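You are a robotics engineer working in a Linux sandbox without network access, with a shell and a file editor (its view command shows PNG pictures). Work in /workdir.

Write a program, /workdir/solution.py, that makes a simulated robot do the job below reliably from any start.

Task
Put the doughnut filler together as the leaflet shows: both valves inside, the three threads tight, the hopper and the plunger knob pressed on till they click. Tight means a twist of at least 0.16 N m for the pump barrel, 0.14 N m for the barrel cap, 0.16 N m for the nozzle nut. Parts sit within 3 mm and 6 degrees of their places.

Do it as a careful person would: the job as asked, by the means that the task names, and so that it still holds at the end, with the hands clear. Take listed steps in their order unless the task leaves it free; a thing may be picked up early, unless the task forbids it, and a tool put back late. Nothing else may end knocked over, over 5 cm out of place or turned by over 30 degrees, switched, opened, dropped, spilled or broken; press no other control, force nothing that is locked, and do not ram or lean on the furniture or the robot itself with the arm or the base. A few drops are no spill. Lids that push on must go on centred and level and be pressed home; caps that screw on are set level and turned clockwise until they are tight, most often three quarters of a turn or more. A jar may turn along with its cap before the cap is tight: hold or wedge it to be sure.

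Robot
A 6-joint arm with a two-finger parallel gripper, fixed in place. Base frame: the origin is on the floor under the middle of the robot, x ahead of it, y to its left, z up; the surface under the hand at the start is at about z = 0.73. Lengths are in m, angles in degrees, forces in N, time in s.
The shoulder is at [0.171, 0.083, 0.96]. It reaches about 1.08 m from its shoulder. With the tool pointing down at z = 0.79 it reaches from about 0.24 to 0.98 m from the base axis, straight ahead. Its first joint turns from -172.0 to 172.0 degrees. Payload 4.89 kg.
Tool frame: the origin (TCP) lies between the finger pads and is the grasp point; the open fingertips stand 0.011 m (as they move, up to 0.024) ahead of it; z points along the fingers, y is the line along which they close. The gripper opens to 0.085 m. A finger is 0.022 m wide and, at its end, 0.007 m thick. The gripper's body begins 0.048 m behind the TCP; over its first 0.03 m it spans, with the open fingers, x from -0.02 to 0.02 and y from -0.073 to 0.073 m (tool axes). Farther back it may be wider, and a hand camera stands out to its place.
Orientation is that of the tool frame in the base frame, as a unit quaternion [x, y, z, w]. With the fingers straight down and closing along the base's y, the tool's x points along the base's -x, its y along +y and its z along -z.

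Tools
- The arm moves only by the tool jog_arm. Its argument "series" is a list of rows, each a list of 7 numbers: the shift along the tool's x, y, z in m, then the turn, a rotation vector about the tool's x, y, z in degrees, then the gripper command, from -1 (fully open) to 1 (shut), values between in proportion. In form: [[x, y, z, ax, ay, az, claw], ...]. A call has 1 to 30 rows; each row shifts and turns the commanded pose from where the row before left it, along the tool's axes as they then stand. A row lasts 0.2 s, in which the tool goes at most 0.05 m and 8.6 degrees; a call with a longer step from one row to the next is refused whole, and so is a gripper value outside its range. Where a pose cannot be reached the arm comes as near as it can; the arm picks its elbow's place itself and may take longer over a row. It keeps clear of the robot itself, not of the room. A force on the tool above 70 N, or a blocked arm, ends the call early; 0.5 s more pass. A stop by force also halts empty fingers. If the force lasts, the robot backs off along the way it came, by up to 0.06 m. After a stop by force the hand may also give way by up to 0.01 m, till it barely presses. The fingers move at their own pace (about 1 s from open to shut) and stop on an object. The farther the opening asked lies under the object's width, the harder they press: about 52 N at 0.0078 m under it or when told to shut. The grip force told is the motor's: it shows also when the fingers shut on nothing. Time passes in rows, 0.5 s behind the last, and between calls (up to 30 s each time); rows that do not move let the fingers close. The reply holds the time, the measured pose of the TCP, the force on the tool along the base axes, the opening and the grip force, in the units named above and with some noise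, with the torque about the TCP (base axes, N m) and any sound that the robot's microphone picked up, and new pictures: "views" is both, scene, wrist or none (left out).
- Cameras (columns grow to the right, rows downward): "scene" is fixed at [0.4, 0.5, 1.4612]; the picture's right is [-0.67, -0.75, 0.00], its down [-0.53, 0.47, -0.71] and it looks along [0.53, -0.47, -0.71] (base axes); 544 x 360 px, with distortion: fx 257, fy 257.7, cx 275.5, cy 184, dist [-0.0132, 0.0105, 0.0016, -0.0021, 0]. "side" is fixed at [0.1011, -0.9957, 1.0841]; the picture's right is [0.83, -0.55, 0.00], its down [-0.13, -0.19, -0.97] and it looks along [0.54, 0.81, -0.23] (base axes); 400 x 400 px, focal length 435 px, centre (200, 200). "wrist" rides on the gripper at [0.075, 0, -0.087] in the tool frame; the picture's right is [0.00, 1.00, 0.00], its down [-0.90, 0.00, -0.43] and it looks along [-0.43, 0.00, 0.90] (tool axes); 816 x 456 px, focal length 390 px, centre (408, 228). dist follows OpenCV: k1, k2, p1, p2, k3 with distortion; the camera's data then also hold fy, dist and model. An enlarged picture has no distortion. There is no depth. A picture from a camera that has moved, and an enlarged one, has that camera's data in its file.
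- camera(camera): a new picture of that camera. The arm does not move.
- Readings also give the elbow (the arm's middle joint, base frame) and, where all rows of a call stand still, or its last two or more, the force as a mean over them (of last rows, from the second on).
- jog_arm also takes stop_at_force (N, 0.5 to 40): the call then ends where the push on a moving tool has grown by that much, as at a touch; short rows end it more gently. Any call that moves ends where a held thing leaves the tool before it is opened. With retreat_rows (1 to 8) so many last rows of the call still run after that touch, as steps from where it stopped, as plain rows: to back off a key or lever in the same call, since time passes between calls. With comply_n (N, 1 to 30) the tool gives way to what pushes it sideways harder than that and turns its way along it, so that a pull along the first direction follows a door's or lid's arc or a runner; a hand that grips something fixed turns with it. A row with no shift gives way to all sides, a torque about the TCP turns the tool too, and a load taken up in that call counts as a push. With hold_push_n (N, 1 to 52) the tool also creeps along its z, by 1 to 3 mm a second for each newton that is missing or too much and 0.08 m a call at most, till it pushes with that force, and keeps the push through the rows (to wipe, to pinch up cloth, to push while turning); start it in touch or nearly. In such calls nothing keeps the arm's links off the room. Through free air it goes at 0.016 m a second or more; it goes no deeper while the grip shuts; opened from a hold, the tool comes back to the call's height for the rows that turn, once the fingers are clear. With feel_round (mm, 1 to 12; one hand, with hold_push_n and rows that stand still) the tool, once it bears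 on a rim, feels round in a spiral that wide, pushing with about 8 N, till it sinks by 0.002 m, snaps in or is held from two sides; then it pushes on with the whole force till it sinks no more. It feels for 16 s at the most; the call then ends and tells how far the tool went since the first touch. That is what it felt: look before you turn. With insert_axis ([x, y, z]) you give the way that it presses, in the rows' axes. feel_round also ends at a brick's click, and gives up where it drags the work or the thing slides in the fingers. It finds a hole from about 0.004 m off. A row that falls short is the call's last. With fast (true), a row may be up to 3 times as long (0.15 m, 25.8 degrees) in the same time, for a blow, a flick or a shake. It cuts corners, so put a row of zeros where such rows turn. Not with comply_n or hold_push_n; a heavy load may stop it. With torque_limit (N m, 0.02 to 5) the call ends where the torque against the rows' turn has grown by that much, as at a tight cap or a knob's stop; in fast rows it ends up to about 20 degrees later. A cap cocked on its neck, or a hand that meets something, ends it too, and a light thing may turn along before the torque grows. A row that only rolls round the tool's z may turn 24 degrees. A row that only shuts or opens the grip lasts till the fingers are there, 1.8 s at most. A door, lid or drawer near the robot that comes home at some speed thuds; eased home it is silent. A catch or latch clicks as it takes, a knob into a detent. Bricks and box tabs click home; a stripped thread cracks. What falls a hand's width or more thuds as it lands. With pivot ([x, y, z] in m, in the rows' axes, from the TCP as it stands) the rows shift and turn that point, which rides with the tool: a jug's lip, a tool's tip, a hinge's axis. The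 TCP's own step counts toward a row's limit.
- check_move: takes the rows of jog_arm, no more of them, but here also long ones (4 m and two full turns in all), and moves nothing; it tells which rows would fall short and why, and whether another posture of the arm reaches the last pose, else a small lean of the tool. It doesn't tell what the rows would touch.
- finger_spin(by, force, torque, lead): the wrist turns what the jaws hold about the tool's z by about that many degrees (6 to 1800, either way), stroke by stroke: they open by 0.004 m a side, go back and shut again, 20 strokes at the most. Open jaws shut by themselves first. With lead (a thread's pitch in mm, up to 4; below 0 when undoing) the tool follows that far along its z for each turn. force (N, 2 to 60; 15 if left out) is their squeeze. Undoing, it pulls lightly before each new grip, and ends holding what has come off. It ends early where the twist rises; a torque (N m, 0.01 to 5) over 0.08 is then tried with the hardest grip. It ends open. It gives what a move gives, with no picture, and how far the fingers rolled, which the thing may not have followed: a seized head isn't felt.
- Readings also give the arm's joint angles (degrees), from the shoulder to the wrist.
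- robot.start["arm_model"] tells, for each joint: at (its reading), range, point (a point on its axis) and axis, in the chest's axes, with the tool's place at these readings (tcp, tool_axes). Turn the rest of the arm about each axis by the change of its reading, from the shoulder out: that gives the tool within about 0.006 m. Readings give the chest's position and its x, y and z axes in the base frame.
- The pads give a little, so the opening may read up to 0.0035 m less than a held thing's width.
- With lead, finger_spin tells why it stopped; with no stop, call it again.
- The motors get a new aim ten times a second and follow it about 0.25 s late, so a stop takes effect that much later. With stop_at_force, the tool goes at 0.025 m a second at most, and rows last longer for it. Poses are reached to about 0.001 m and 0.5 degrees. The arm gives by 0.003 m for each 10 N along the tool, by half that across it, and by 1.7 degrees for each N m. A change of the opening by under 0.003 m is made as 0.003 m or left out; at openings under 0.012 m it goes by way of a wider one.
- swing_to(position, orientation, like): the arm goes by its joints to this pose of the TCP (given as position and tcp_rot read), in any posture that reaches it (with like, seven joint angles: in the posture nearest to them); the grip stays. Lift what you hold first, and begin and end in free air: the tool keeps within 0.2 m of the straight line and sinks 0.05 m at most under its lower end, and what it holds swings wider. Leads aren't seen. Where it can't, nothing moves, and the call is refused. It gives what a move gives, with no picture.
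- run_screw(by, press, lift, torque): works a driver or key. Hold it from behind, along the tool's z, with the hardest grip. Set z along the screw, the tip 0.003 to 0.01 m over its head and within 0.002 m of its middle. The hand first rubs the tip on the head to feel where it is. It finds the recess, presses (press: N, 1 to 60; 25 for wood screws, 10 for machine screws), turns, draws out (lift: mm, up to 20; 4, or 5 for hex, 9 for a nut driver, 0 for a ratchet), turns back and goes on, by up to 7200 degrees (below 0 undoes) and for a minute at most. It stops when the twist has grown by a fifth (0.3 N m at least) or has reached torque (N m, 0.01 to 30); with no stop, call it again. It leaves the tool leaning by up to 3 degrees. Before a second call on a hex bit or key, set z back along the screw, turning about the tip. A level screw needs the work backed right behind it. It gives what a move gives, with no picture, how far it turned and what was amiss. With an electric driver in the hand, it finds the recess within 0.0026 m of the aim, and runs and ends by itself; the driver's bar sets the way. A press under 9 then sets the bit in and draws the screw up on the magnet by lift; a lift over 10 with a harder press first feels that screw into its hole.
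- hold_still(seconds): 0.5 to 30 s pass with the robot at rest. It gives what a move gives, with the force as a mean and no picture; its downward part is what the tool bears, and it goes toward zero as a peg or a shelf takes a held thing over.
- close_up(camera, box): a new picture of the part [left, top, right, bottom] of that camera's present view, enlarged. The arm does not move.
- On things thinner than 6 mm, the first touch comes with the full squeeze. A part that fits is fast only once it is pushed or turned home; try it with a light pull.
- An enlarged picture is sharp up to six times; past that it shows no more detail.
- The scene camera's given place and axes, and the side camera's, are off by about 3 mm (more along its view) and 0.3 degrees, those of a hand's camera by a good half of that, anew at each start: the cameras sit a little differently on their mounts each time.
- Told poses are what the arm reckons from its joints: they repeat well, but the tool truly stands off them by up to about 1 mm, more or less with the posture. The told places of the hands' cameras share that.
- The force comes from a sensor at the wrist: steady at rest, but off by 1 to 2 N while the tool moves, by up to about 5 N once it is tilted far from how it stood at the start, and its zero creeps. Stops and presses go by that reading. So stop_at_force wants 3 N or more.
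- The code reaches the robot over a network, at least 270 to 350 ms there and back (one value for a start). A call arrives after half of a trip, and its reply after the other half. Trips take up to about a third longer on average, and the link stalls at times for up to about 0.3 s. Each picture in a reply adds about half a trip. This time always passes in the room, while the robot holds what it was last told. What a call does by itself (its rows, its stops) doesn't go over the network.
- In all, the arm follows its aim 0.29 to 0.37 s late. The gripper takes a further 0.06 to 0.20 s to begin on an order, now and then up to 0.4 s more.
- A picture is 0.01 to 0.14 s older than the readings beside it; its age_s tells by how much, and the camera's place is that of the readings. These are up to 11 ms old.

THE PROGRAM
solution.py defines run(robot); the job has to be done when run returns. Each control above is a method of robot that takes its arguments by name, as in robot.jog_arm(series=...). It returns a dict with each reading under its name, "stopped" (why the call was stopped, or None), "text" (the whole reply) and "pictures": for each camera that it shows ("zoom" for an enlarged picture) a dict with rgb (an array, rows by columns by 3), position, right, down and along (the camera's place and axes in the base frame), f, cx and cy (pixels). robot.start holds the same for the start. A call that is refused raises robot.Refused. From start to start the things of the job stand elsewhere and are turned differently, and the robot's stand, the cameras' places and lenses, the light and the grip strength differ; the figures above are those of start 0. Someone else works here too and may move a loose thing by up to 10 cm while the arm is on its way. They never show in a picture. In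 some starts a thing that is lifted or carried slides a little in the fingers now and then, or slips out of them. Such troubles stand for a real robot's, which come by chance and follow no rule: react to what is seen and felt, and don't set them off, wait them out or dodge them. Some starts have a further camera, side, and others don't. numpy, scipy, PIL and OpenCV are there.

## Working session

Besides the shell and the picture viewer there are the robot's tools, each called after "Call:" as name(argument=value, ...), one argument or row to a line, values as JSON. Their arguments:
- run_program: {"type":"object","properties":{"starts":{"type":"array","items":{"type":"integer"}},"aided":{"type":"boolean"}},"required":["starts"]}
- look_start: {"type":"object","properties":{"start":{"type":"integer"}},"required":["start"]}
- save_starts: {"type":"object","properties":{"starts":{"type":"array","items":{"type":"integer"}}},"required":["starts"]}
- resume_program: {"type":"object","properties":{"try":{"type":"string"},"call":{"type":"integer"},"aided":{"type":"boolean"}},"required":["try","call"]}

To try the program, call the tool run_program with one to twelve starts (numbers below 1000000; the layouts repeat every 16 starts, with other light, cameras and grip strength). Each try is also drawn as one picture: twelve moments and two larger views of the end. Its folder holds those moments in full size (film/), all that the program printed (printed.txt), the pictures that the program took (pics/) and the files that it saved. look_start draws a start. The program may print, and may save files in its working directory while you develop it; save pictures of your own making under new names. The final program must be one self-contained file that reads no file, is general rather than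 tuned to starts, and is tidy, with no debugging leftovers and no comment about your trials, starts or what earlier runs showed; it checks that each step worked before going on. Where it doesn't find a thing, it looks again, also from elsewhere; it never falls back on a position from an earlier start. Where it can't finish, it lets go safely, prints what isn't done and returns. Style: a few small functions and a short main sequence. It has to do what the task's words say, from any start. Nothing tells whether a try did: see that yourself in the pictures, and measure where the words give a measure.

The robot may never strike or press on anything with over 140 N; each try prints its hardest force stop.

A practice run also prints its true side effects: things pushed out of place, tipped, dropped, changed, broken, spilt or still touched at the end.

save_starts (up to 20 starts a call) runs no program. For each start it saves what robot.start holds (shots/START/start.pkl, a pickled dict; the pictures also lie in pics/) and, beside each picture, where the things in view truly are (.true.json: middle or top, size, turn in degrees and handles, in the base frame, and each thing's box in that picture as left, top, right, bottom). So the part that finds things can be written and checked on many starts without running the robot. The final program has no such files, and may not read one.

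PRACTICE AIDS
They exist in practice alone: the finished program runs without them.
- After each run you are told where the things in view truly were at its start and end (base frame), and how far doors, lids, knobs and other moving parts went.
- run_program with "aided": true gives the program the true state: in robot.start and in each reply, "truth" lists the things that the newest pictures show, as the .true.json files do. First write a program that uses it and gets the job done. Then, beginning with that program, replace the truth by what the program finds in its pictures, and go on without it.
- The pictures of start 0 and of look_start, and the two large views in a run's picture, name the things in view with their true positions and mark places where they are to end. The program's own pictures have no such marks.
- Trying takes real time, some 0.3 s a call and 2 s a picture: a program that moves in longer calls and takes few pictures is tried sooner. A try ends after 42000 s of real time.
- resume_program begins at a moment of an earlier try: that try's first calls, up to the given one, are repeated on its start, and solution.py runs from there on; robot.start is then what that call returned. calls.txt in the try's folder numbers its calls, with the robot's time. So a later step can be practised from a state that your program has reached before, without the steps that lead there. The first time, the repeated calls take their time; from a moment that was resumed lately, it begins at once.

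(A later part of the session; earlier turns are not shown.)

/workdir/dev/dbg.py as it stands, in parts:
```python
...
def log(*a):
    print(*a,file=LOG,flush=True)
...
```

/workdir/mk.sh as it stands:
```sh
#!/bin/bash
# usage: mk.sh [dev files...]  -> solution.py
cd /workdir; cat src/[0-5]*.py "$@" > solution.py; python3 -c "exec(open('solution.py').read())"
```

Call:
run_program(
  starts=[161,178,170,193,176,198,199,200],
)

```text
start 161: the program ran to its end; ended at 1234 s after 601 calls; force stops 0; side effects: none; picture: runs/048_start161/film.png
truly, at the start (base frame, m): filler base middle [0.589, -0.117, 0.76], turned -6.0 degrees; valve middle [0.558, -0.23, 0.748], turned -6.0 degrees; valve middle [0.62, 0.262, 0.748], turned 168.0 degrees; piston middle [0.598, -0.506, 0.791], turned -80.0 degrees; return spring middle [0.382, -0.195, 0.745], turned 36.0 degrees; filling nozzle middle [0.479, -0.391, 0.772], turned 97.0 degrees; hopper lid middle [0.395, 0.131, 0.747], turned -122.0 degrees; pump barrel middle [0.491, -0.275, 0.749], turned -53.0 degrees; barrel cap middle [0.569, -0.368, 0.738], turned 145.0 degrees; plunger knob middle [0.627, -0.587, 0.744], turned -139.0 degrees; nozzle nut middle [0.501, -0.48, 0.738], turned -124.0 degrees; hopper middle [0.678, 0.148, 0.776], turned -160.0 degrees; draining board middle [0.617, 0.056, 0.739], turned -86.0 degrees; leaflet middle [0.855, -0.236, 0.863], turned -85.0 degrees; piston holder middle [0.598, -0.506, 0.741], turned -80.0 degrees
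truly, at the end (base frame, m): filler base middle [0.589, -0.117, 0.76], turned -6.0 degrees; valve middle [0.558, -0.23, 0.748], turned -6.0 degrees; valve middle [0.62, 0.262, 0.748], turned 168.0 degrees; piston middle [0.598, -0.506, 0.791], turned -80.0 degrees; return spring middle [0.382, -0.195, 0.745], turned 36.0 degrees; filling nozzle middle [0.672, -0.127, 0.827], turned 139.0 degrees; hopper lid middle [0.393, 0.128, 0.747], turned -123.0 degrees; pump barrel middle [0.601, -0.119, 0.808], turned -146.0 degrees; barrel cap middle [0.569, -0.368, 0.738], turned 145.0 degrees; plunger knob middle [0.627, -0.587, 0.744], turned -139.0 degrees; nozzle nut middle [0.501, -0.48, 0.738], turned -124.0 degrees; hopper middle [0.513, -0.109, 0.846], turned 112.0 degrees; draining board middle [0.617, 0.056, 0.739], turned -86.0 degrees; leaflet middle [0.855, -0.236, 0.863], turned -85.0 degrees
test of the blind set-down
nozzle: test trouble
barrel: test trouble
hopper: test trouble

start 178: the program ran to its end; ended at 1340 s after 699 calls; force stops 0; side effects: none; picture: runs/048_start178/film.png
truly, at the start (base frame, m): filler base middle [0.579, -0.228, 0.76], turned -90.0 degrees; valve middle [0.392, 0.01, 0.748], turned 29.0 degrees; valve middle [0.349, -0.272, 0.748], turned -141.0 degrees; piston middle [0.604, -0.472, 0.791], turned -114.0 degrees; return spring middle [0.536, -0.427, 0.745], turned -17.0 degrees; filling nozzle middle [0.624, -0.548, 0.772], turned 135.0 degrees; hopper lid middle [0.417, 0.131, 0.747], turned -74.0 degrees; pump barrel middle [0.712, -0.604, 0.749], turned 18.0 degrees; barrel cap middle [0.452, -0.468, 0.738], turned 174.0 degrees; plunger knob middle [0.681, -0.344, 0.744], turned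 -8.0 degrees; nozzle nut middle [0.408, -0.337, 0.738], turned 144.0 degrees; hopper middle [0.648, -0.005, 0.802], turned -86.0 degrees; order ticket middle [0.548, -0.668, 0.769], turned -90.0 degrees
truly, at the end (base frame, m): filler base middle [0.579, -0.228, 0.76], turned -90.0 degrees; valve middle [0.392, 0.01, 0.748], turned 29.0 degrees; valve middle [0.349, -0.272, 0.748], turned -141.0 degrees; piston middle [0.604, -0.472, 0.791], turned -114.0 degrees; return spring middle [0.536, -0.427, 0.745], turned -17.0 degrees; filling nozzle middle [0.579, -0.312, 0.827], turned 134.0 degrees; hopper lid middle [0.417, 0.131, 0.747], turned -74.0 degrees; pump barrel middle [0.579, -0.24, 0.808], turned -71.0 degrees; barrel cap middle [0.452, -0.468, 0.738], turned 174.0 degrees; plunger knob middle [0.681, -0.344, 0.744], turned -8.0 degrees; nozzle nut middle [0.408, -0.337, 0.738], turned 144.0 degrees; hopper middle [0.579, -0.152, 0.846], turned -98.0 degrees; draining board middle [0.604, -0.02, 0.739], turned -86.0 degrees; leaflet middle [0.855, -0.301, 0.863], turned -93.0 degrees; piston holder middle [0.604, -0.472, 0.741], turned -114.0 degrees
test of the blind set-down
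nozzle: test trouble
barrel: test trouble
barrel: test trouble
hopper: test trouble

start 170: the program ran to its end; ended at 1273 s after 637 calls; force stops 0; side effects: none; picture: runs/048_start170/film.png
truly, at the start (base frame, m): filler base middle [0.571, -0.237, 0.76], turned -90.0 degrees; valve middle [0.463, 0.021, 0.748], turned 104.0 degrees; valve middle [0.669, -0.062, 0.748], turned -112.0 degrees; piston middle [0.705, -0.376, 0.791], turned -113.0 degrees; return spring middle [0.568, -0.489, 0.745], turned -139.0 degrees; filling nozzle middle [0.402, -0.233, 0.772], turned 16.0 degrees; hopper lid middle [0.348, 0.143, 0.747], turned -99.0 degrees; pump barrel middle [0.691, -0.228, 0.749], turned 143.0 degrees; barrel cap middle [0.779, -0.555, 0.738], turned 105.0 degrees; plunger knob middle [0.465, -0.346, 0.744], turned 178.0 degrees; nozzle nut middle [0.661, -0.464, 0.738], turned -10.0 degrees; hopper middle [0.437, -0.071, 0.77], turned -12.0 degrees
truly, at the end (base frame, m): filler base middle [0.571, -0.237, 0.76], turned -90.0 degrees; valve middle [0.463, 0.021, 0.748], turned 104.0 degrees; valve middle [0.669, -0.062, 0.748], turned -112.0 degrees; piston middle [0.705, -0.376, 0.791], turned -113.0 degrees; return spring middle [0.568, -0.489, 0.745], turned -139.0 degrees; filling nozzle middle [0.572, -0.321, 0.827], turned 27.0 degrees; hopper lid middle [0.348, 0.143, 0.747], turned -99.0 degrees; pump barrel middle [0.571, -0.249, 0.808], turned -11.0 degrees; barrel cap middle [0.779, -0.555, 0.738], turned 105.0 degrees; plunger knob middle [0.465, -0.346, 0.744], turned 178.0 degrees; nozzle nut middle [0.661, -0.464, 0.738], turned -10.0 degrees; hopper middle [0.571, -0.161, 0.846], turned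 76.0 degrees; draining board middle [0.598, 0.04, 0.739], turned -90.0 degrees; leaflet middle [0.861, -0.233, 0.863], turned -88.0 degrees; piston holder middle [0.705, -0.376, 0.741], turned -113.0 degrees
test of the blind set-down
nozzle: test trouble
barrel: test trouble
hopper: test trouble
hopper: the hopper has shifted in the fingers

start 193: the program ran to its end; ended at 2424 s after 1275 calls; force stops 0; side effects: none; picture: runs/048_start193/film.png
truly, at the start (base frame, m): filler base middle [0.589, -0.117, 0.76], turned -6.0 degrees; valve middle [0.558, -0.23, 0.748], turned -6.0 degrees; valve middle [0.62, 0.262, 0.748], turned 168.0 degrees; piston middle [0.598, -0.506, 0.791], turned -80.0 degrees; return spring middle [0.382, -0.195, 0.745], turned 36.0 degrees; filling nozzle middle [0.479, -0.391, 0.772], turned 97.0 degrees; hopper lid middle [0.395, 0.131, 0.747], turned -122.0 degrees; pump barrel middle [0.491, -0.275, 0.749], turned -53.0 degrees; barrel cap middle [0.569, -0.368, 0.738], turned 145.0 degrees; plunger knob middle [0.627, -0.587, 0.744], turned -139.0 degrees; nozzle nut middle [0.501, -0.48, 0.738], turned -124.0 degrees; hopper middle [0.678, 0.148, 0.776], turned -160.0 degrees; draining board middle [0.617, 0.056, 0.739], turned -86.0 degrees; leaflet middle [0.855, -0.236, 0.863], turned -85.0 degrees
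truly, at the end (base frame, m): filler base middle [0.589, -0.117, 0.76], turned -6.0 degrees; valve middle [0.513, -0.11, 0.789], turned 2.0 degrees; valve middle [0.673, -0.127, 0.789], turned 177.0 degrees; piston middle [0.601, -0.118, 0.837], turned -61.0 degrees; return spring middle [0.601, -0.118, 0.866], turned 55.0 degrees; filling nozzle middle [0.673, -0.126, 0.827], turned 135.0 degrees; hopper lid middle [0.513, -0.109, 0.921], turned -152.0 degrees; pump barrel middle [0.601, -0.118, 0.808], turned -145.0 degrees; barrel cap middle [0.601, -0.118, 0.843], turned -126.0 degrees; plunger knob middle [0.601, -0.118, 0.898], turned -149.0 degrees; nozzle nut middle [0.673, -0.126, 0.784], turned 15.0 degrees; hopper middle [0.513, -0.109, 0.846], turned 49.0 degrees; draining board middle [0.617, 0.056, 0.739], turned -86.0 degrees; leaflet middle [0.855, -0.236, 0.863], turned -85.0 degrees
valve: the fingers missed the valve

start 176: the program ran to its end; ended at 2086 s after 1125 calls; force stops 0; side effects: none; picture: runs/048_start176/film.png
truly, at the start (base frame, m): filler base middle [0.576, -0.226, 0.76], turned -24.0 degrees; valve middle [0.779, 0.03, 0.748], turned 116.0 degrees; valve middle [0.687, -0.079, 0.748], turned 26.0 degrees; piston middle [0.734, -0.4, 0.791], turned -105.0 degrees; return spring middle [0.634, -0.546, 0.745], turned -73.0 degrees; filling nozzle middle [0.531, -0.548, 0.772], turned -78.0 degrees; hopper lid middle [0.434, 0.149, 0.747], turned -16.0 degrees; pump barrel middle [0.371, -0.397, 0.749], turned -177.0 degrees; barrel cap middle [0.768, -0.27, 0.738], turned 102.0 degrees; plunger knob middle [0.532, -0.378, 0.744], turned 149.0 degrees; nozzle nut middle [0.812, -0.461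, 0.738], turned -2.0 degrees; hopper middle [0.666, 0.129, 0.776], turned 142.0 degrees; draining board middle [0.648, 0.04, 0.739], turned -90.0 degrees
truly, at the end (base frame, m): filler base middle [0.576, -0.226, 0.76], turned -24.0 degrees; valve middle [0.652, -0.26, 0.789], turned 86.0 degrees; valve middle [0.506, -0.195, 0.789], turned 7.0 degrees; piston middle [0.587, -0.23, 0.837], turned -106.0 degrees; return spring middle [0.586, -0.231, 0.866], turned -13.0 degrees; filling nozzle middle [0.653, -0.26, 0.827], turned -56.0 degrees; hopper lid middle [0.506, -0.194, 0.921], turned -56.0 degrees; pump barrel middle [0.587, -0.231, 0.808], turned -164.0 degrees; barrel cap middle [0.587, -0.231, 0.843], turned 117.0 degrees; plunger knob middle [0.587, -0.23, 0.898], turned 159.0 degrees; nozzle nut middle [0.653, -0.26, 0.784], turned 168.0 degrees; hopper middle [0.507, -0.195, 0.846], turned 26.0 degrees; draining board middle [0.648, 0.04, 0.739], turned -90.0 degrees; piston holder middle [0.734, -0.4, 0.741], turned -105.0 degrees; leaflet middle [0.917, -0.168, 0.863], turned -91.0 degrees

start 198: the program ran to its end; ended at 2017 s after 1098 calls; force stops 0; side effects: none; picture: runs/048_start198/film.png
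truly, at the start (base frame, m): filler base middle [0.735, 0.112, 0.76], turned 78.0 degrees; valve middle [0.571, 0.14, 0.748], turned 47.0 degrees; valve middle [0.615, 0.189, 0.748], turned -71.0 degrees; piston middle [0.926, -0.032, 0.791], turned -123.0 degrees; return spring middle [0.887, 0.073, 0.745], turned 60.0 degrees; filling nozzle middle [0.752, -0.125, 0.772], turned 139.0 degrees; hopper lid middle [0.676, 0.561, 0.747], turned 145.0 degrees; pump barrel middle [0.578, 0.022, 0.749], turned -8.0 degrees; barrel cap middle [0.879, -0.15, 0.738], turned -116.0 degrees; plunger knob middle [0.542, 0.238, 0.744], turned -51.0 degrees; nozzle nut middle [0.63, -0.106, 0.738], turned 19.0 degrees; hopper middle [0.882, 0.573, 0.77], turned -78.0 degrees
truly, at the end (base frame, m): filler base middle [0.735, 0.112, 0.76], turned 78.0 degrees; valve middle [0.719, 0.037, 0.789], turned 35.0 degrees; valve middle [0.753, 0.194, 0.789], turned -81.0 degrees; piston middle [0.737, 0.124, 0.837], turned -114.0 degrees; return spring middle [0.736, 0.124, 0.866], turned 60.0 degrees; filling nozzle middle [0.753, 0.194, 0.827], turned 158.0 degrees; hopper lid middle [0.718, 0.037, 0.921], turned 105.0 degrees; pump barrel middle [0.737, 0.124, 0.808], turned -135.0 degrees; barrel cap middle [0.737, 0.124, 0.843], turned -35.0 degrees; plunger knob middle [0.737, 0.124, 0.898], turned -61.0 degrees; nozzle nut middle [0.752, 0.194, 0.784], turned 116.0 degrees; hopper middle [0.719, 0.038, 0.846], turned 78.0 degrees; piston holder middle [0.926, -0.032, 0.741], turned -123.0 degrees; leaflet middle [1.021, 0.246, 0.863], turned -91.0 degrees; order ticket middle [0.698, -0.268, 0.769], turned -90.0 degrees; ticket holder middle [0.698, -0.268, 0.742],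 turned -90.0 degrees

start 199: the program ran to its end; ended at 2113 s after 1107 calls; force stops 0; side effects: none; picture: runs/048_start199/film.png
truly, at the start (base frame, m): filler base middle [0.579, 0.139, 0.76], turned 93.0 degrees; valve middle [0.684, 0.126, 0.748], turned 96.0 degrees; valve middle [0.65, 0.587, 0.748], turned -20.0 degrees; piston middle [0.71, -0.039, 0.791], turned -98.0 degrees; return spring middle [0.329, 0.013, 0.745], turned -136.0 degrees; filling nozzle middle [0.704, 0.258, 0.772], turned -166.0 degrees; hopper lid middle [0.415, 0.648, 0.747], turned 7.0 degrees; pump barrel middle [0.415, 0.089, 0.749], turned 30.0 degrees; barrel cap middle [0.383, 0.33, 0.738], turned 28.0 degrees; plunger knob middle [0.615, -0.119, 0.744], turned -80.0 degrees; nozzle nut middle [0.535, -0.083, 0.738], turned -6.0 degrees; hopper middle [0.673, 0.38, 0.802], turned -101.0 degrees; draining board middle [0.626, 0.376, 0.739], turned -101.0 degrees; leaflet middle [0.866, 0.184, 0.863], turned -93.0 degrees; piston holder middle [0.71, -0.039, 0.741], turned -98.0 degrees
truly, at the end (base frame, m): filler base middle [0.579, 0.139, 0.76], turned 93.0 degrees; valve middle [0.583, 0.063, 0.789], turned 86.0 degrees; valve middle [0.575, 0.224, 0.789], turned -50.0 degrees; piston middle [0.579, 0.151, 0.837], turned -86.0 degrees; return spring middle [0.578, 0.152, 0.866], turned -7.0 degrees; filling nozzle middle [0.575, 0.224, 0.827], turned -127.0 degrees; hopper lid middle [0.583, 0.064, 0.921], turned -53.0 degrees; pump barrel middle [0.578, 0.151, 0.808], turned -143.0 degrees; barrel cap middle [0.578, 0.151, 0.843], turned 60.0 degrees; plunger knob middle [0.579, 0.151, 0.898], turned -50.0 degrees; nozzle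 nut middle [0.575, 0.223, 0.784], turned 110.0 degrees; hopper middle [0.583, 0.064, 0.846], turned -129.0 degrees; piston holder middle [0.71, -0.039, 0.741], turned -98.0 degrees; leaflet middle [0.866, 0.184, 0.863], turned -93.0 degrees; order ticket middle [0.548, -0.218, 0.769], turned -90.0 degrees; draining board middle [0.626, 0.376, 0.739], turned -101.0 degrees

start 200: the program ran to its end; ended at 2311 s after 1267 calls; force stops 0; side effects: none; picture: runs/048_start200/film.png
truly, at the start (base frame, m): filler base middle [0.529, -0.253, 0.76], turned 13.0 degrees; valve middle [0.784, -0.154, 0.748], turned -143.0 degrees; valve middle [0.717, -0.234, 0.748], turned 157.0 degrees; piston middle [0.771, -0.482, 0.791], turned -71.0 degrees; return spring middle [0.576, -0.394, 0.745], turned -114.0 degrees; filling nozzle middle [0.358, -0.416, 0.772], turned -45.0 degrees; hopper lid middle [0.729, 0.138, 0.747], turned -145.0 degrees; pump barrel middle [0.645, -0.461, 0.749], turned -36.0 degrees; barrel cap middle [0.429, -0.421, 0.738], turned -4.0 degrees; plunger knob middle [0.535, -0.671, 0.744], turned -34.0 degrees; nozzle nut middle [0.716, -0.346, 0.738], turned -121.0 degrees; hopper middle [0.653, -0.068, 0.802], turned -95.0 degrees; draining board middle [0.607, -0.076, 0.739], turned -95.0 degrees
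truly, at the end (base frame, m): filler base middle [0.529, -0.253, 0.76], turned 13.0 degrees; valve middle [0.611, -0.234, 0.789], turned 177.0 degrees; valve middle [0.455, -0.271, 0.789], turned 137.0 degrees; piston middle [0.54, -0.25, 0.837], turned -74.0 degrees; return spring middle [0.541, -0.251, 0.866], turned -101.0 degrees; filling nozzle middle [0.611, -0.235, 0.827], turned -16.0 degrees; hopper lid middle [0.454, -0.269, 0.921], turned 165.0 degrees; pump barrel middle [0.54, -0.25, 0.808], turned -161.0 degrees; barrel cap middle [0.54, -0.25, 0.843], turned 81.0 degrees; plunger knob middle [0.54, -0.25, 0.898], turned -34.0 degrees; nozzle nut middle [0.611, -0.234, 0.784], turned 7.0 degrees; hopper middle [0.455, -0.27, 0.846], turned -121.0 degrees; draining board middle [0.608, -0.075, 0.739], turned -94.0 degrees
```

```bash
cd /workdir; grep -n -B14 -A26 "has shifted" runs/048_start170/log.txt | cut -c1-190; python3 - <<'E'
import glob,re,collections,numpy as np
S=collections.defaultdict(list)
for f in sorted(glob.glob('runs/048_start*/log.txt')):
    L=[l.split() for l in open(f) if ' check_held ' in l and 'fit#' in l]
    for a,b in zip(L[::2],L[1::2]):
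        if a[1]==b[1]: S[a[1]].append((max(float(a[3]),float(b[3])),f.split('/')[1],b[0]))
for k,v in S.items():
    v.sort(); print(k,len(v),'median',v[len(v)//2][0],v[:5])
E
grep -h unseen runs/048_start1{61,78,70}/log.txt
```

```text
136-   fit#48 base check 0.66 moved [-0.1, -0.2, -0.0] 0.0 tilt 0.0 z -0.0
137-   fit#49 hopper check 0.19 moved [-0.5, 0.1, -0.8] 0.1 tilt 0.1 z 49.6
138-   fit#50 hopper check 0.19 moved [0.5, 1.3, 0.3] 1.2 tilt 1.2 z 55.8
139-CHECK hopper False -23.8 tilt 20.8 t948 z231.7 F[-0.5, 0.1, -0.5] w85.2/0
140-  find hopper 0.59 ([359.4, -367.1, 771.0], 67.0) 4
141-   fit#51 hopper confirm 0.59 at [359.3, -366.9, 771.2] moved 0.3 tilt 66.7 colour True
142-   fit#52 hopper confirm 0.59 at [359.4, -366.9, 771.2] moved 0.1 tilt 66.6 colour True
143-   fit#53 hopper grasp 0.63 moved [0.3, -0.1, 0.1] 0.2 tilt 66.5 z 15.3
144-   fit#54 hopper grasp 0.5 moved [-3.1, -1.0, 1.5] 1.2 tilt 66.6 z 16.0
145- grasp hopper t1044 z74.8 F[-1.5, 0.1, 2.1] w5.3/45 inhand [42.7, -47.3, 131.2] lean 47.0
146-   fit#55 hopper check_held 0.54 moved [-0.1, -0.1, -0.0] 0.0 tilt 66.3 z 45.3
147-   fit#56 hopper check_held 0.69 moved [-1.8, -0.3, -1.6] 1.4 tilt 65.3 z 43.7
148-   fit#57 hopper check_held 0.18 moved [0.4, -0.0, -0.0] 0.0 tilt 51.1 z 39.8
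149-   fit#58 hopper check_held 0.26 moved [2.4, -2.7, -10.9] 3.3 tilt 47.8 z 29.0
150:  !! insert the hopper has shifted in the fingers
151-   fit#59 hopper find_in_hand 0.12 moved [-2.2, 6.9, -5.8] 2.0 tilt 44.0 z 15.7
152-   fit#60 hopper find_in_hand 0.17 moved [-1.0, 7.5, 1.0] 3.7 tilt 28.6 z 9.2
153-   fit#61 hopper find_in_hand 0.18 moved [-5.5, -10.5, 12.1] 6.0 tilt 27.5 z 10.1
154-   fit#62 hopper find_in_hand 0.19 moved [-5.1, 4.4, 4.8] 3.8 tilt 8.5 z -3.8
155-   fit#63 hopper find_in_hand 0.14 moved [0.9, 2.3, 3.4] 2.2 tilt 2.5 z -8.1
156-   fit#64 hopper find_in_hand 0.15 moved [1.3, 9.0, 1.8] 5.3 tilt 13.2 z -8.8
157-   fit#65 hopper find_in_hand 0.17 moved [3.1, -4.1, -1.8] 1.8 tilt 16.7 z -7.7
158-   fit#66 hopper find_in_hand 0.54 moved [0.6, 12.0, 4.6] 5.3 tilt 33.0 z 7.0
159-   fit#67 hopper find_in_hand 0.4 moved [5.7, -5.4, -6.9] 5.0 tilt 33.4 z 7.3
160-   fit#68 hopper find_in_hand 0.27 moved [7.8, -17.4, -19.6] 12.3 tilt 35.6 z 9.4
161-   fit#69 hopper find_in_hand 0.25 moved [11.3, -27.2, -34.9] 20.7 tilt 37.2 z 11.4
162-   fit#70 hopper find_in_hand 0.23 moved [7.4, -20.5, -30.8] 12.0 tilt 55.8 z 34.9
163-   fit#71 hopper find_in_hand 0.08 moved [2.1, -10.7, -23.2] 8.4 tilt 69.3 z 63.3
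164-   fit#72 hopper find_in_hand 0.09 moved [1.6, -7.4, -36.4] 14.0 tilt 73.7 z 71.8
165-   fit#73 hopper find_in_hand 0.07 moved [-0.9, -3.0, 0.4] 5.8 tilt 103.3 z 130.4
166-   fit#74 hopper find_in_hand 0.08 moved [0.0, 2.5, -8.4] 1.6 tilt 109.2 z 143.0
167-   fit#75 hopper find_in_hand 0.11 moved [0.1, 0.0, 4.8] 8.5 tilt 126.1 z 176.5
168-   fit#76 hopper find_in_hand 0.05 moved [-2.1, 6.1, 6.1] 6.6 tilt 134.1 z 196.3
169-   fit#77 hopper find_in_hand 0.12 moved [-0.4, 2.4, -1.0] 6.4 tilt 143.8 z 205.4
170-   fit#78 hopper find_in_hand 0.23 moved [2.6, 3.5, -4.0] 2.1 tilt 42.5 z 11.8
171-   fit#79 hopper find_in_hand 0.31 moved [2.5, 1.2, 3.9] 1.6 tilt 28.3 z 13.1
172-   fit#80 hopper find_in_hand 0.25 moved [-2.2, 0.5, 4.4] 0.9 tilt 27.3 z 14.6
173-   fit#81 hopper find_in_hand 0.28 moved [0.7, 0.5, 2.3] 1.1 tilt 7.8 z -1.4
174-   fit#82 hopper find_in_hand 0.24 moved [3.3, 4.3, 3.3] 3.4 tilt 5.3 z -4.8
175-   fit#83 hopper find_in_hand 0.24 moved [2.7, 1.1, 2.9] 1.6 tilt 14.2 z -5.9
176-   fit#84 hopper find_in_hand 0.28 moved [2.0, 1.3, 2.9] 1.2 tilt 17.6 z -4.8
nozzle 19 median 0.67 [(0.59, '048_start198', 'fit#22'), (0.6, '048_start176', 'fit#23'), (0.61, '048_start178', 'fit#5'), (0.61, '048_start198', 'fit#20'), (0.64, '048_start176', 'fit#21')]
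barrel 69 median 0.7 [(0.56, '048_start176', 'fit#42'), (0.6, '048_start176', 'fit#44'), (0.62, '048_start178', 'fit#46'), (0.62, '048_start198', 'fit#37'), (0.63, '048_start176', 'fit#46')]
hopper 40 median 0.74 [(0.26, '048_start170', 'fit#58'), (0.56, '048_start176', 'fit#111'), (0.6, '048_start176', 'fit#109'), (0.66, '048_start176', 'fit#113'), (0.68, '048_start176', 'fit#107')]
valve 30 median 0.65 [(0.58, '048_start200', 'fit#4'), (0.59, '048_start176', 'fit#13'), (0.59, '048_start193', 'fit#36'), (0.59, '048_start193', 'fit#4'), (0.61, '048_start176', 'fit#7')]
nut 10 median 0.85 [(0.82, '048_start176', 'fit#28'), (0.82, '048_start200', 'fit#27'), (0.82, '048_start200', 'fit#29'), (0.83, '048_start198', 'fit#27'), (0.84, '048_start198', 'fit#29')]
piston 10 median 0.72 [(0.67, '048_start198', 'fit#60'), (0.68, '048_start176', 'fit#61'), (0.69, '048_start198', 'fit#58'), (0.7, '048_start176', 'fit#59'), (0.71, '048_start200', 'fit#71')]
cap 10 median 0.78 [(0.67, '048_start198', 'fit#80'), (0.68, '048_start176', 'fit#79'), (0.71, '048_start176', 'fit#81'), (0.72, '048_start198', 'fit#78'), (0.74, '048_start200', 'fit#93')]
spring 10 median 0.7 [(0.62, '048_start198', 'fit#89'), (0.64, '048_start199', 'fit#89'), (0.64, '048_start200', 'fit#102'), (0.68, '048_start200', 'fit#100'), (0.7, '048_start176', 'fit#90')]
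knob 10 median 0.62 [(0.58, '048_start193', 'fit#127'), (0.59, '048_start176', 'fit#98'), (0.6, '048_start176', 'fit#96'), (0.61, '048_start198', 'fit#97'), (0.62, '048_start193', 'fit#129')]
lid 10 median 0.73 [(0.65, '048_start176', 'fit#121'), (0.69, '048_start176', 'fit#123'), (0.7, '048_start198', 'fit#120'), (0.71, '048_start200', 'fit#128'), (0.72, '048_start193', 'fit#152')]
 unseen t207 z72.1 F[0.3, 0.1, 0.5] w7.5/50
 unseen t415 z60.5 F[-0.6, -0.3, -1.8] w38.0/48
 unseen t991 z113.1 F[-0.9, -1.2, -2.2] w6.5/49
 unseen t218 z71.4 F[0.1, 0.5, 1.6] w7.7/48
 unseen t401 z37.5 F[0.6, 0.0, 0.8] w37.6/46
 unseen t1149 z135.2 F[1.4, -0.9, -0.5] w5.3/46
 unseen t195 z71.7 F[-0.3, -0.1, 0.3] w7.7/48
 unseen t383 z30.8 F[0.0, 0.4, -0.8] w37.7/48
  !! lower_unseen stopped in row 17: the held thing left the tool; the commanded pose is now the measured one
```

```bash
cd /workdir; sed -n 118,136p runs/048_start170/log.txt | cut -c1-190; echo ...; sed -n 184,225p runs/048_start170/log.txt | cut -c1-190; cat runs/041_start170/printed.txt; ls runs/048_start170/o0{54,56,58,85}*; python3 - <<'E'
import sys,glob,cv2,numpy as np
fs=[glob.glob(f'runs/048_start170/o{n:03d}_*')[0] for n in (54,56,58,85)]
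ims=[cv2.imread(f) for f in fs]
cv2.imwrite('tmp/m.png',np.vstack([np.hstack(ims[:2]),np.hstack(ims[2:])]))
E
```

```text
    turn 0.7 yaw 5.9 z121.9 F[-0.4, -1.2, 8.7] T[0.21, -0.01, 0.24]
    turn 0.7 yaw 5.2 z121.9 F[0.1, -1.5, 9.2] T[0.27, 0.11, 0.24]
    turn 0.7 yaw 4.8 z121.9 F[-2.3, 0.9, 9.5] T[-0.05, -0.22, 0.25]
 tighten True
   fit#41 base check 0.64 moved [0.4, 0.0, 0.0] 0.0 tilt 0.0 z 0.0
   fit#42 barrel check 0.68 moved [0.3, -0.3, -0.0] 0.3 tilt 0.3 z 40.0
   fit#43 barrel check 0.68 moved [0.3, -0.3, -4.9] 0.3 tilt 0.3 z 40.1
CHECK barrel True -0.0 tilt 0.3 t871 z165.2 F[-0.4, -0.3, -0.2] w85.2/0
STATE 2 time 871.1
   fit#44 hopper confirm 0.58 at [436.8, -71.6, 770.2] moved 0.4 tilt 67.5 colour True
   fit#45 hopper grasp 0.64 moved [0.5, -0.4, 0.3] 0.1 tilt 67.4 z 15.4
   fit#46 hopper grasp 0.66 moved [2.1, -0.6, 0.7] 1.4 tilt 67.8 z 15.9
 grasp hopper t915 z72.4 F[-3.0, 1.2, 2.5] w5.5/47 inhand [44.3, 46.4, 131.1] lean 47.0
   fit#47 hopper check_held 0.67 moved [-0.0, -0.4, -0.0] 0.0 tilt 68.0 z 46.0
   fit#48 hopper check_held 0.7 moved [0.6, -0.5, -0.2] 0.3 tilt 68.0 z 45.8
  !! insert test trouble
    ~ t929 z157.7 F[0.0, 0.0, 0.1] w0.0/39 heard: thud | stopped in row 17: the held thing left the tool; the commanded pose is now the measured one
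  !! lower_unseen stopped in row 17: the held thing left the tool; the commanded pose is now the measured one
   fit#48 base check 0.66 moved [-0.1, -0.2, -0.0] 0.0 tilt 0.0 z -0.0
...
   fit#92 hopper find_in_hand 0.14 moved [-1.6, 0.2, 3.5] 2.3 tilt 105.5 z 134.0
   fit#93 hopper find_in_hand 0.16 moved [-2.0, -0.3, 1.6] 1.4 tilt 110.5 z 144.7
   fit#94 hopper find_in_hand 0.2 moved [-1.7, -0.8, 0.4] 0.9 tilt 126.9 z 176.9
   fit#95 hopper find_in_hand 0.2 moved [-3.5, -0.7, 0.3] 1.5 tilt 135.0 z 196.7
   fit#96 hopper find_in_hand 0.24 moved [0.6, -1.6, 1.0] 1.4 tilt 145.2 z 206.4
 find_in_hand True
   fit#97 hopper check_held 0.72 moved [0.0, -0.0, -0.0] 0.0 tilt 28.2 z 29.6
   fit#98 hopper check_held 0.72 moved [0.1, -0.0, 0.0] 0.0 tilt 28.2 z 29.6
   fit#99 hopper check_held 0.77 moved [0.0, 0.1, 0.0] 0.0 tilt 18.8 z 24.8
   fit#100 hopper check_held 0.77 moved [0.0, 0.1, 0.0] 0.0 tilt 18.8 z 24.9
   fit#101 hopper check_held 0.81 moved [0.0, 0.0, -0.0] 0.0 tilt 9.6 z 19.7
   fit#102 hopper check_held 0.81 moved [0.1, 0.0, -0.0] 0.1 tilt 9.6 z 19.7
   fit#103 hopper check_held 0.8 moved [0.0, 0.0, -0.0] 0.0 tilt 0.3 z 24.6
   fit#104 hopper check_held 0.81 moved [0.1, -0.0, -0.1] 0.0 tilt 0.2 z 24.6
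    ~ t1099 z145.2 F[0.0, 0.2, -1.1] w4.8/45 stopped in row 7: F
 lower gap 0.8 off [-0.9, -0.7] tilt 0.0 t1099 z145.2 F[0.0, 0.2, -1.1] w4.8/45
   fit#104 base check 0.68 moved [-0.2, -0.1, 0.0] 0.0 tilt 0.0 z 0.0
   fit#105 hopper check 0.22 moved [-0.4, 0.4, -0.0] 0.7 tilt 0.6 z 50.4
   fit#106 hopper check 0.21 moved [1.5, 0.3, 1.6] 1.8 tilt 1.8 z 57.0
CHECK hopper False -50.5 tilt 0.0 t1118 z231.8 F[-0.5, 0.0, -0.1] w85.2/0
  find hopper 0.73 ([319.9, -379.2, 795.5], 0.0) 4
   fit#107 hopper confirm 0.74 at [319.9, -379.2, 795.5] moved 0.1 tilt 0.0 colour True
   fit#108 hopper grasp 0.8 moved [0.2, -0.2, 0.0] 0.0 tilt 0.0 z 0.0
   fit#109 hopper grasp 0.79 moved [2.0, 0.4, 0.7] 1.1 tilt 1.1 z 0.5
 grasp hopper t1198 z137.5 F[0.4, 1.4, -0.7] w6.0/47 inhand [43.4, 46.0, 130.0] lean 20.0
   fit#110 hopper check_held 0.74 moved [0.1, -0.0, 0.0] 0.0 tilt 1.1 z 31.1
   fit#111 hopper check_held 0.74 moved [0.2, 0.0, 0.0] 0.1 tilt 1.2 z 31.1
   fit#112 hopper check_held 0.75 moved [0.1, -0.0, 0.0] 0.0 tilt 0.1 z 98.6
   fit#113 hopper check_held 0.75 moved [0.2, 0.1, 0.1] 0.1 tilt 0.2 z 98.7
   fit#113 base insert 0.65 moved [0.2, -0.2, 0.6] 0.0 tilt 0.0 z 0.6
    ~ t1223 z189.0 F[-0.1, 1.2, 0.6] w6.0/47 stopped in row 19: F
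 lower gap 1.0 off [0.2, 0.8] tilt 0.0 t1223 z189.0 F[-0.1, 1.2, 0.6] w6.0/47
    ~ t1242 z162.5 F[-0.5, 0.3, 0.3] w40.1/0 stopped in row 21: F
 push 12  t1245 z162.4 F[-0.8, -0.2, 11.2] w40.1/0 foot None mean force: [-1.31, 0.31, 11.34]
 push 20  t1249 z162.2 F[-2.0, 2.2, 20.4] w40.1/0 foot None mean force: [-1.93, 1.69, 19.37]
    ~ t1252 z161.2 F[-2.6, 4.2, 27.7] w40.1/0 mf: [-2.8, 3.56, 26.64] | heard: snap
 push 28  t1252 z161.2 F[-2.6, 4.2, 27.7] w40.1/0 foot None mean force: [-2.8, 3.56, 26.64] | heard: snap
   fit#113 base check 0.67 moved [-0.2, 0.1, -0.0] 0.0 tilt 0.0 z -0.0
   fit#114 hopper check 0.78 moved [0.2, 0.1, -0.1] 0.0 tilt 0.1 z 50.3
   fit#115 hopper check 0.78 moved [0.3, 0.1, -5.1] 0.0 tilt 0.1 z 50.3
CHECK hopper True -0.1 tilt 0.1 t1272 z231.0 F[-0.6, 0.4, 0.2] w85.2/0
STATE 3 time 1272.1
runs/048_start170/o054_hopper_grasp.jpg
runs/048_start170/o056_hopper_check_held.jpg
runs/048_start170/o058_hopper_check_held.jpg
runs/048_start170/o085_hopper_find_in_hand.jpg
```

View /workdir/tmp/m.png

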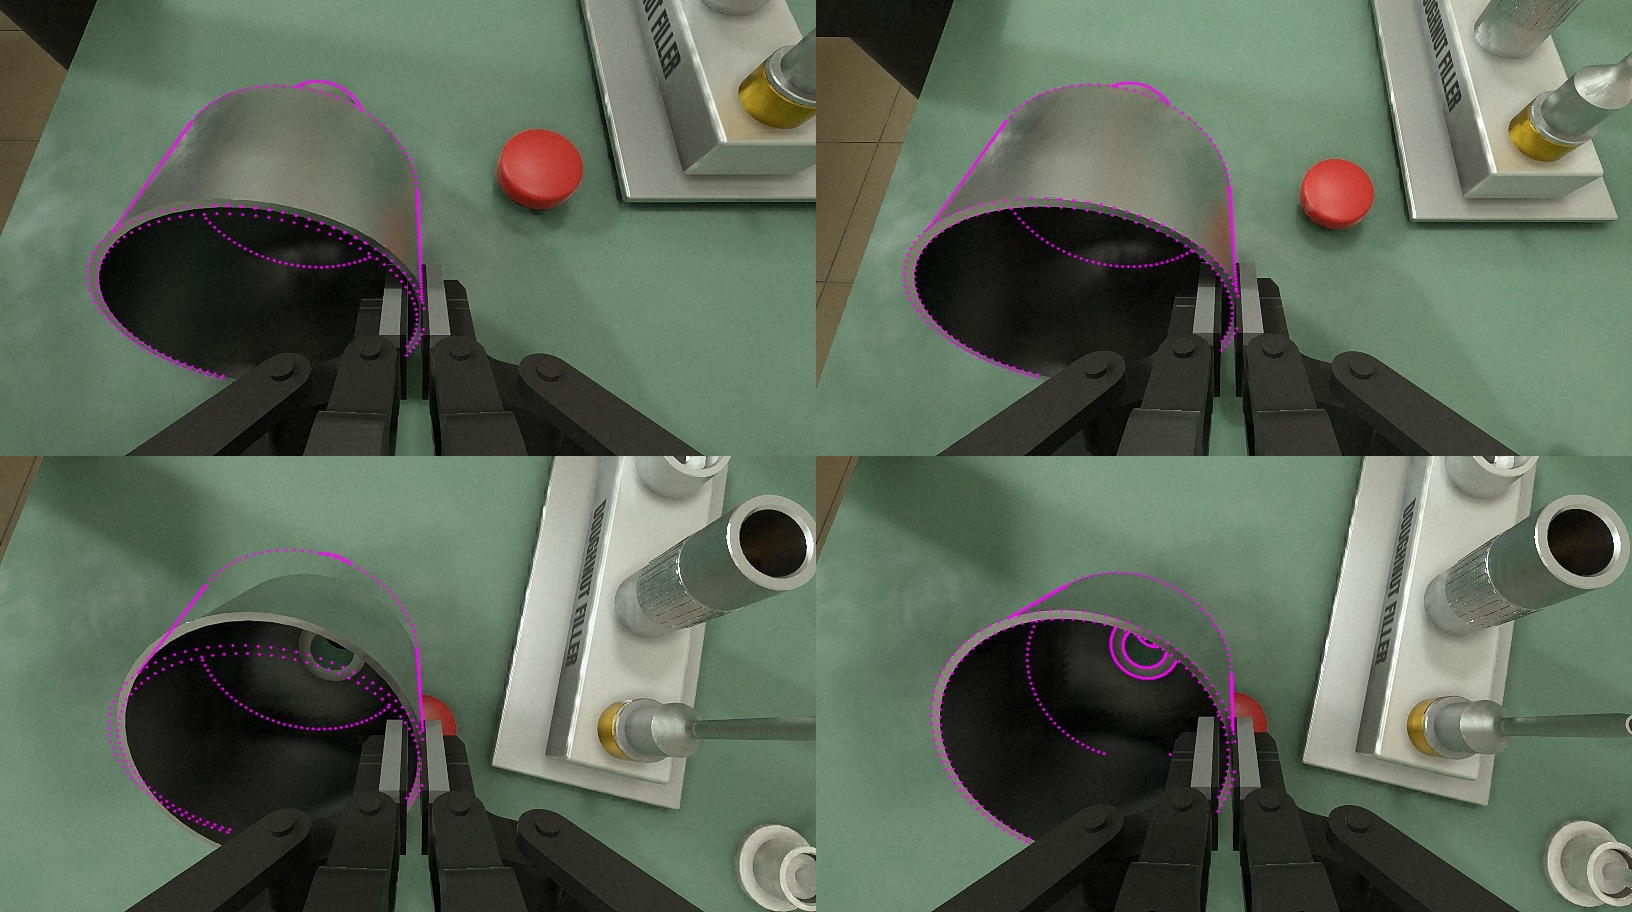

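```bash
cd /workdir; rm -rf tmp/src_ctx10; cp -r src tmp/src_ctx10; ./mk.sh; wc -l solution.py; awk 'length>120{print FILENAME": "FNR": "length}' solution.py; grep -nE "pickle|open\(|log\(|truth|imwrite|start [0-9]" solution.py; python3 -m pyflakes solution.py 2>&1 | head; python3 -c "import solution; print('ok')"
```

```text
1517 solution.py
427:    red, green, blue = np.log(np.float32(rgb) + 2).transpose(2, 0, 1)
python3.13: No module named pyflakes
ok
```

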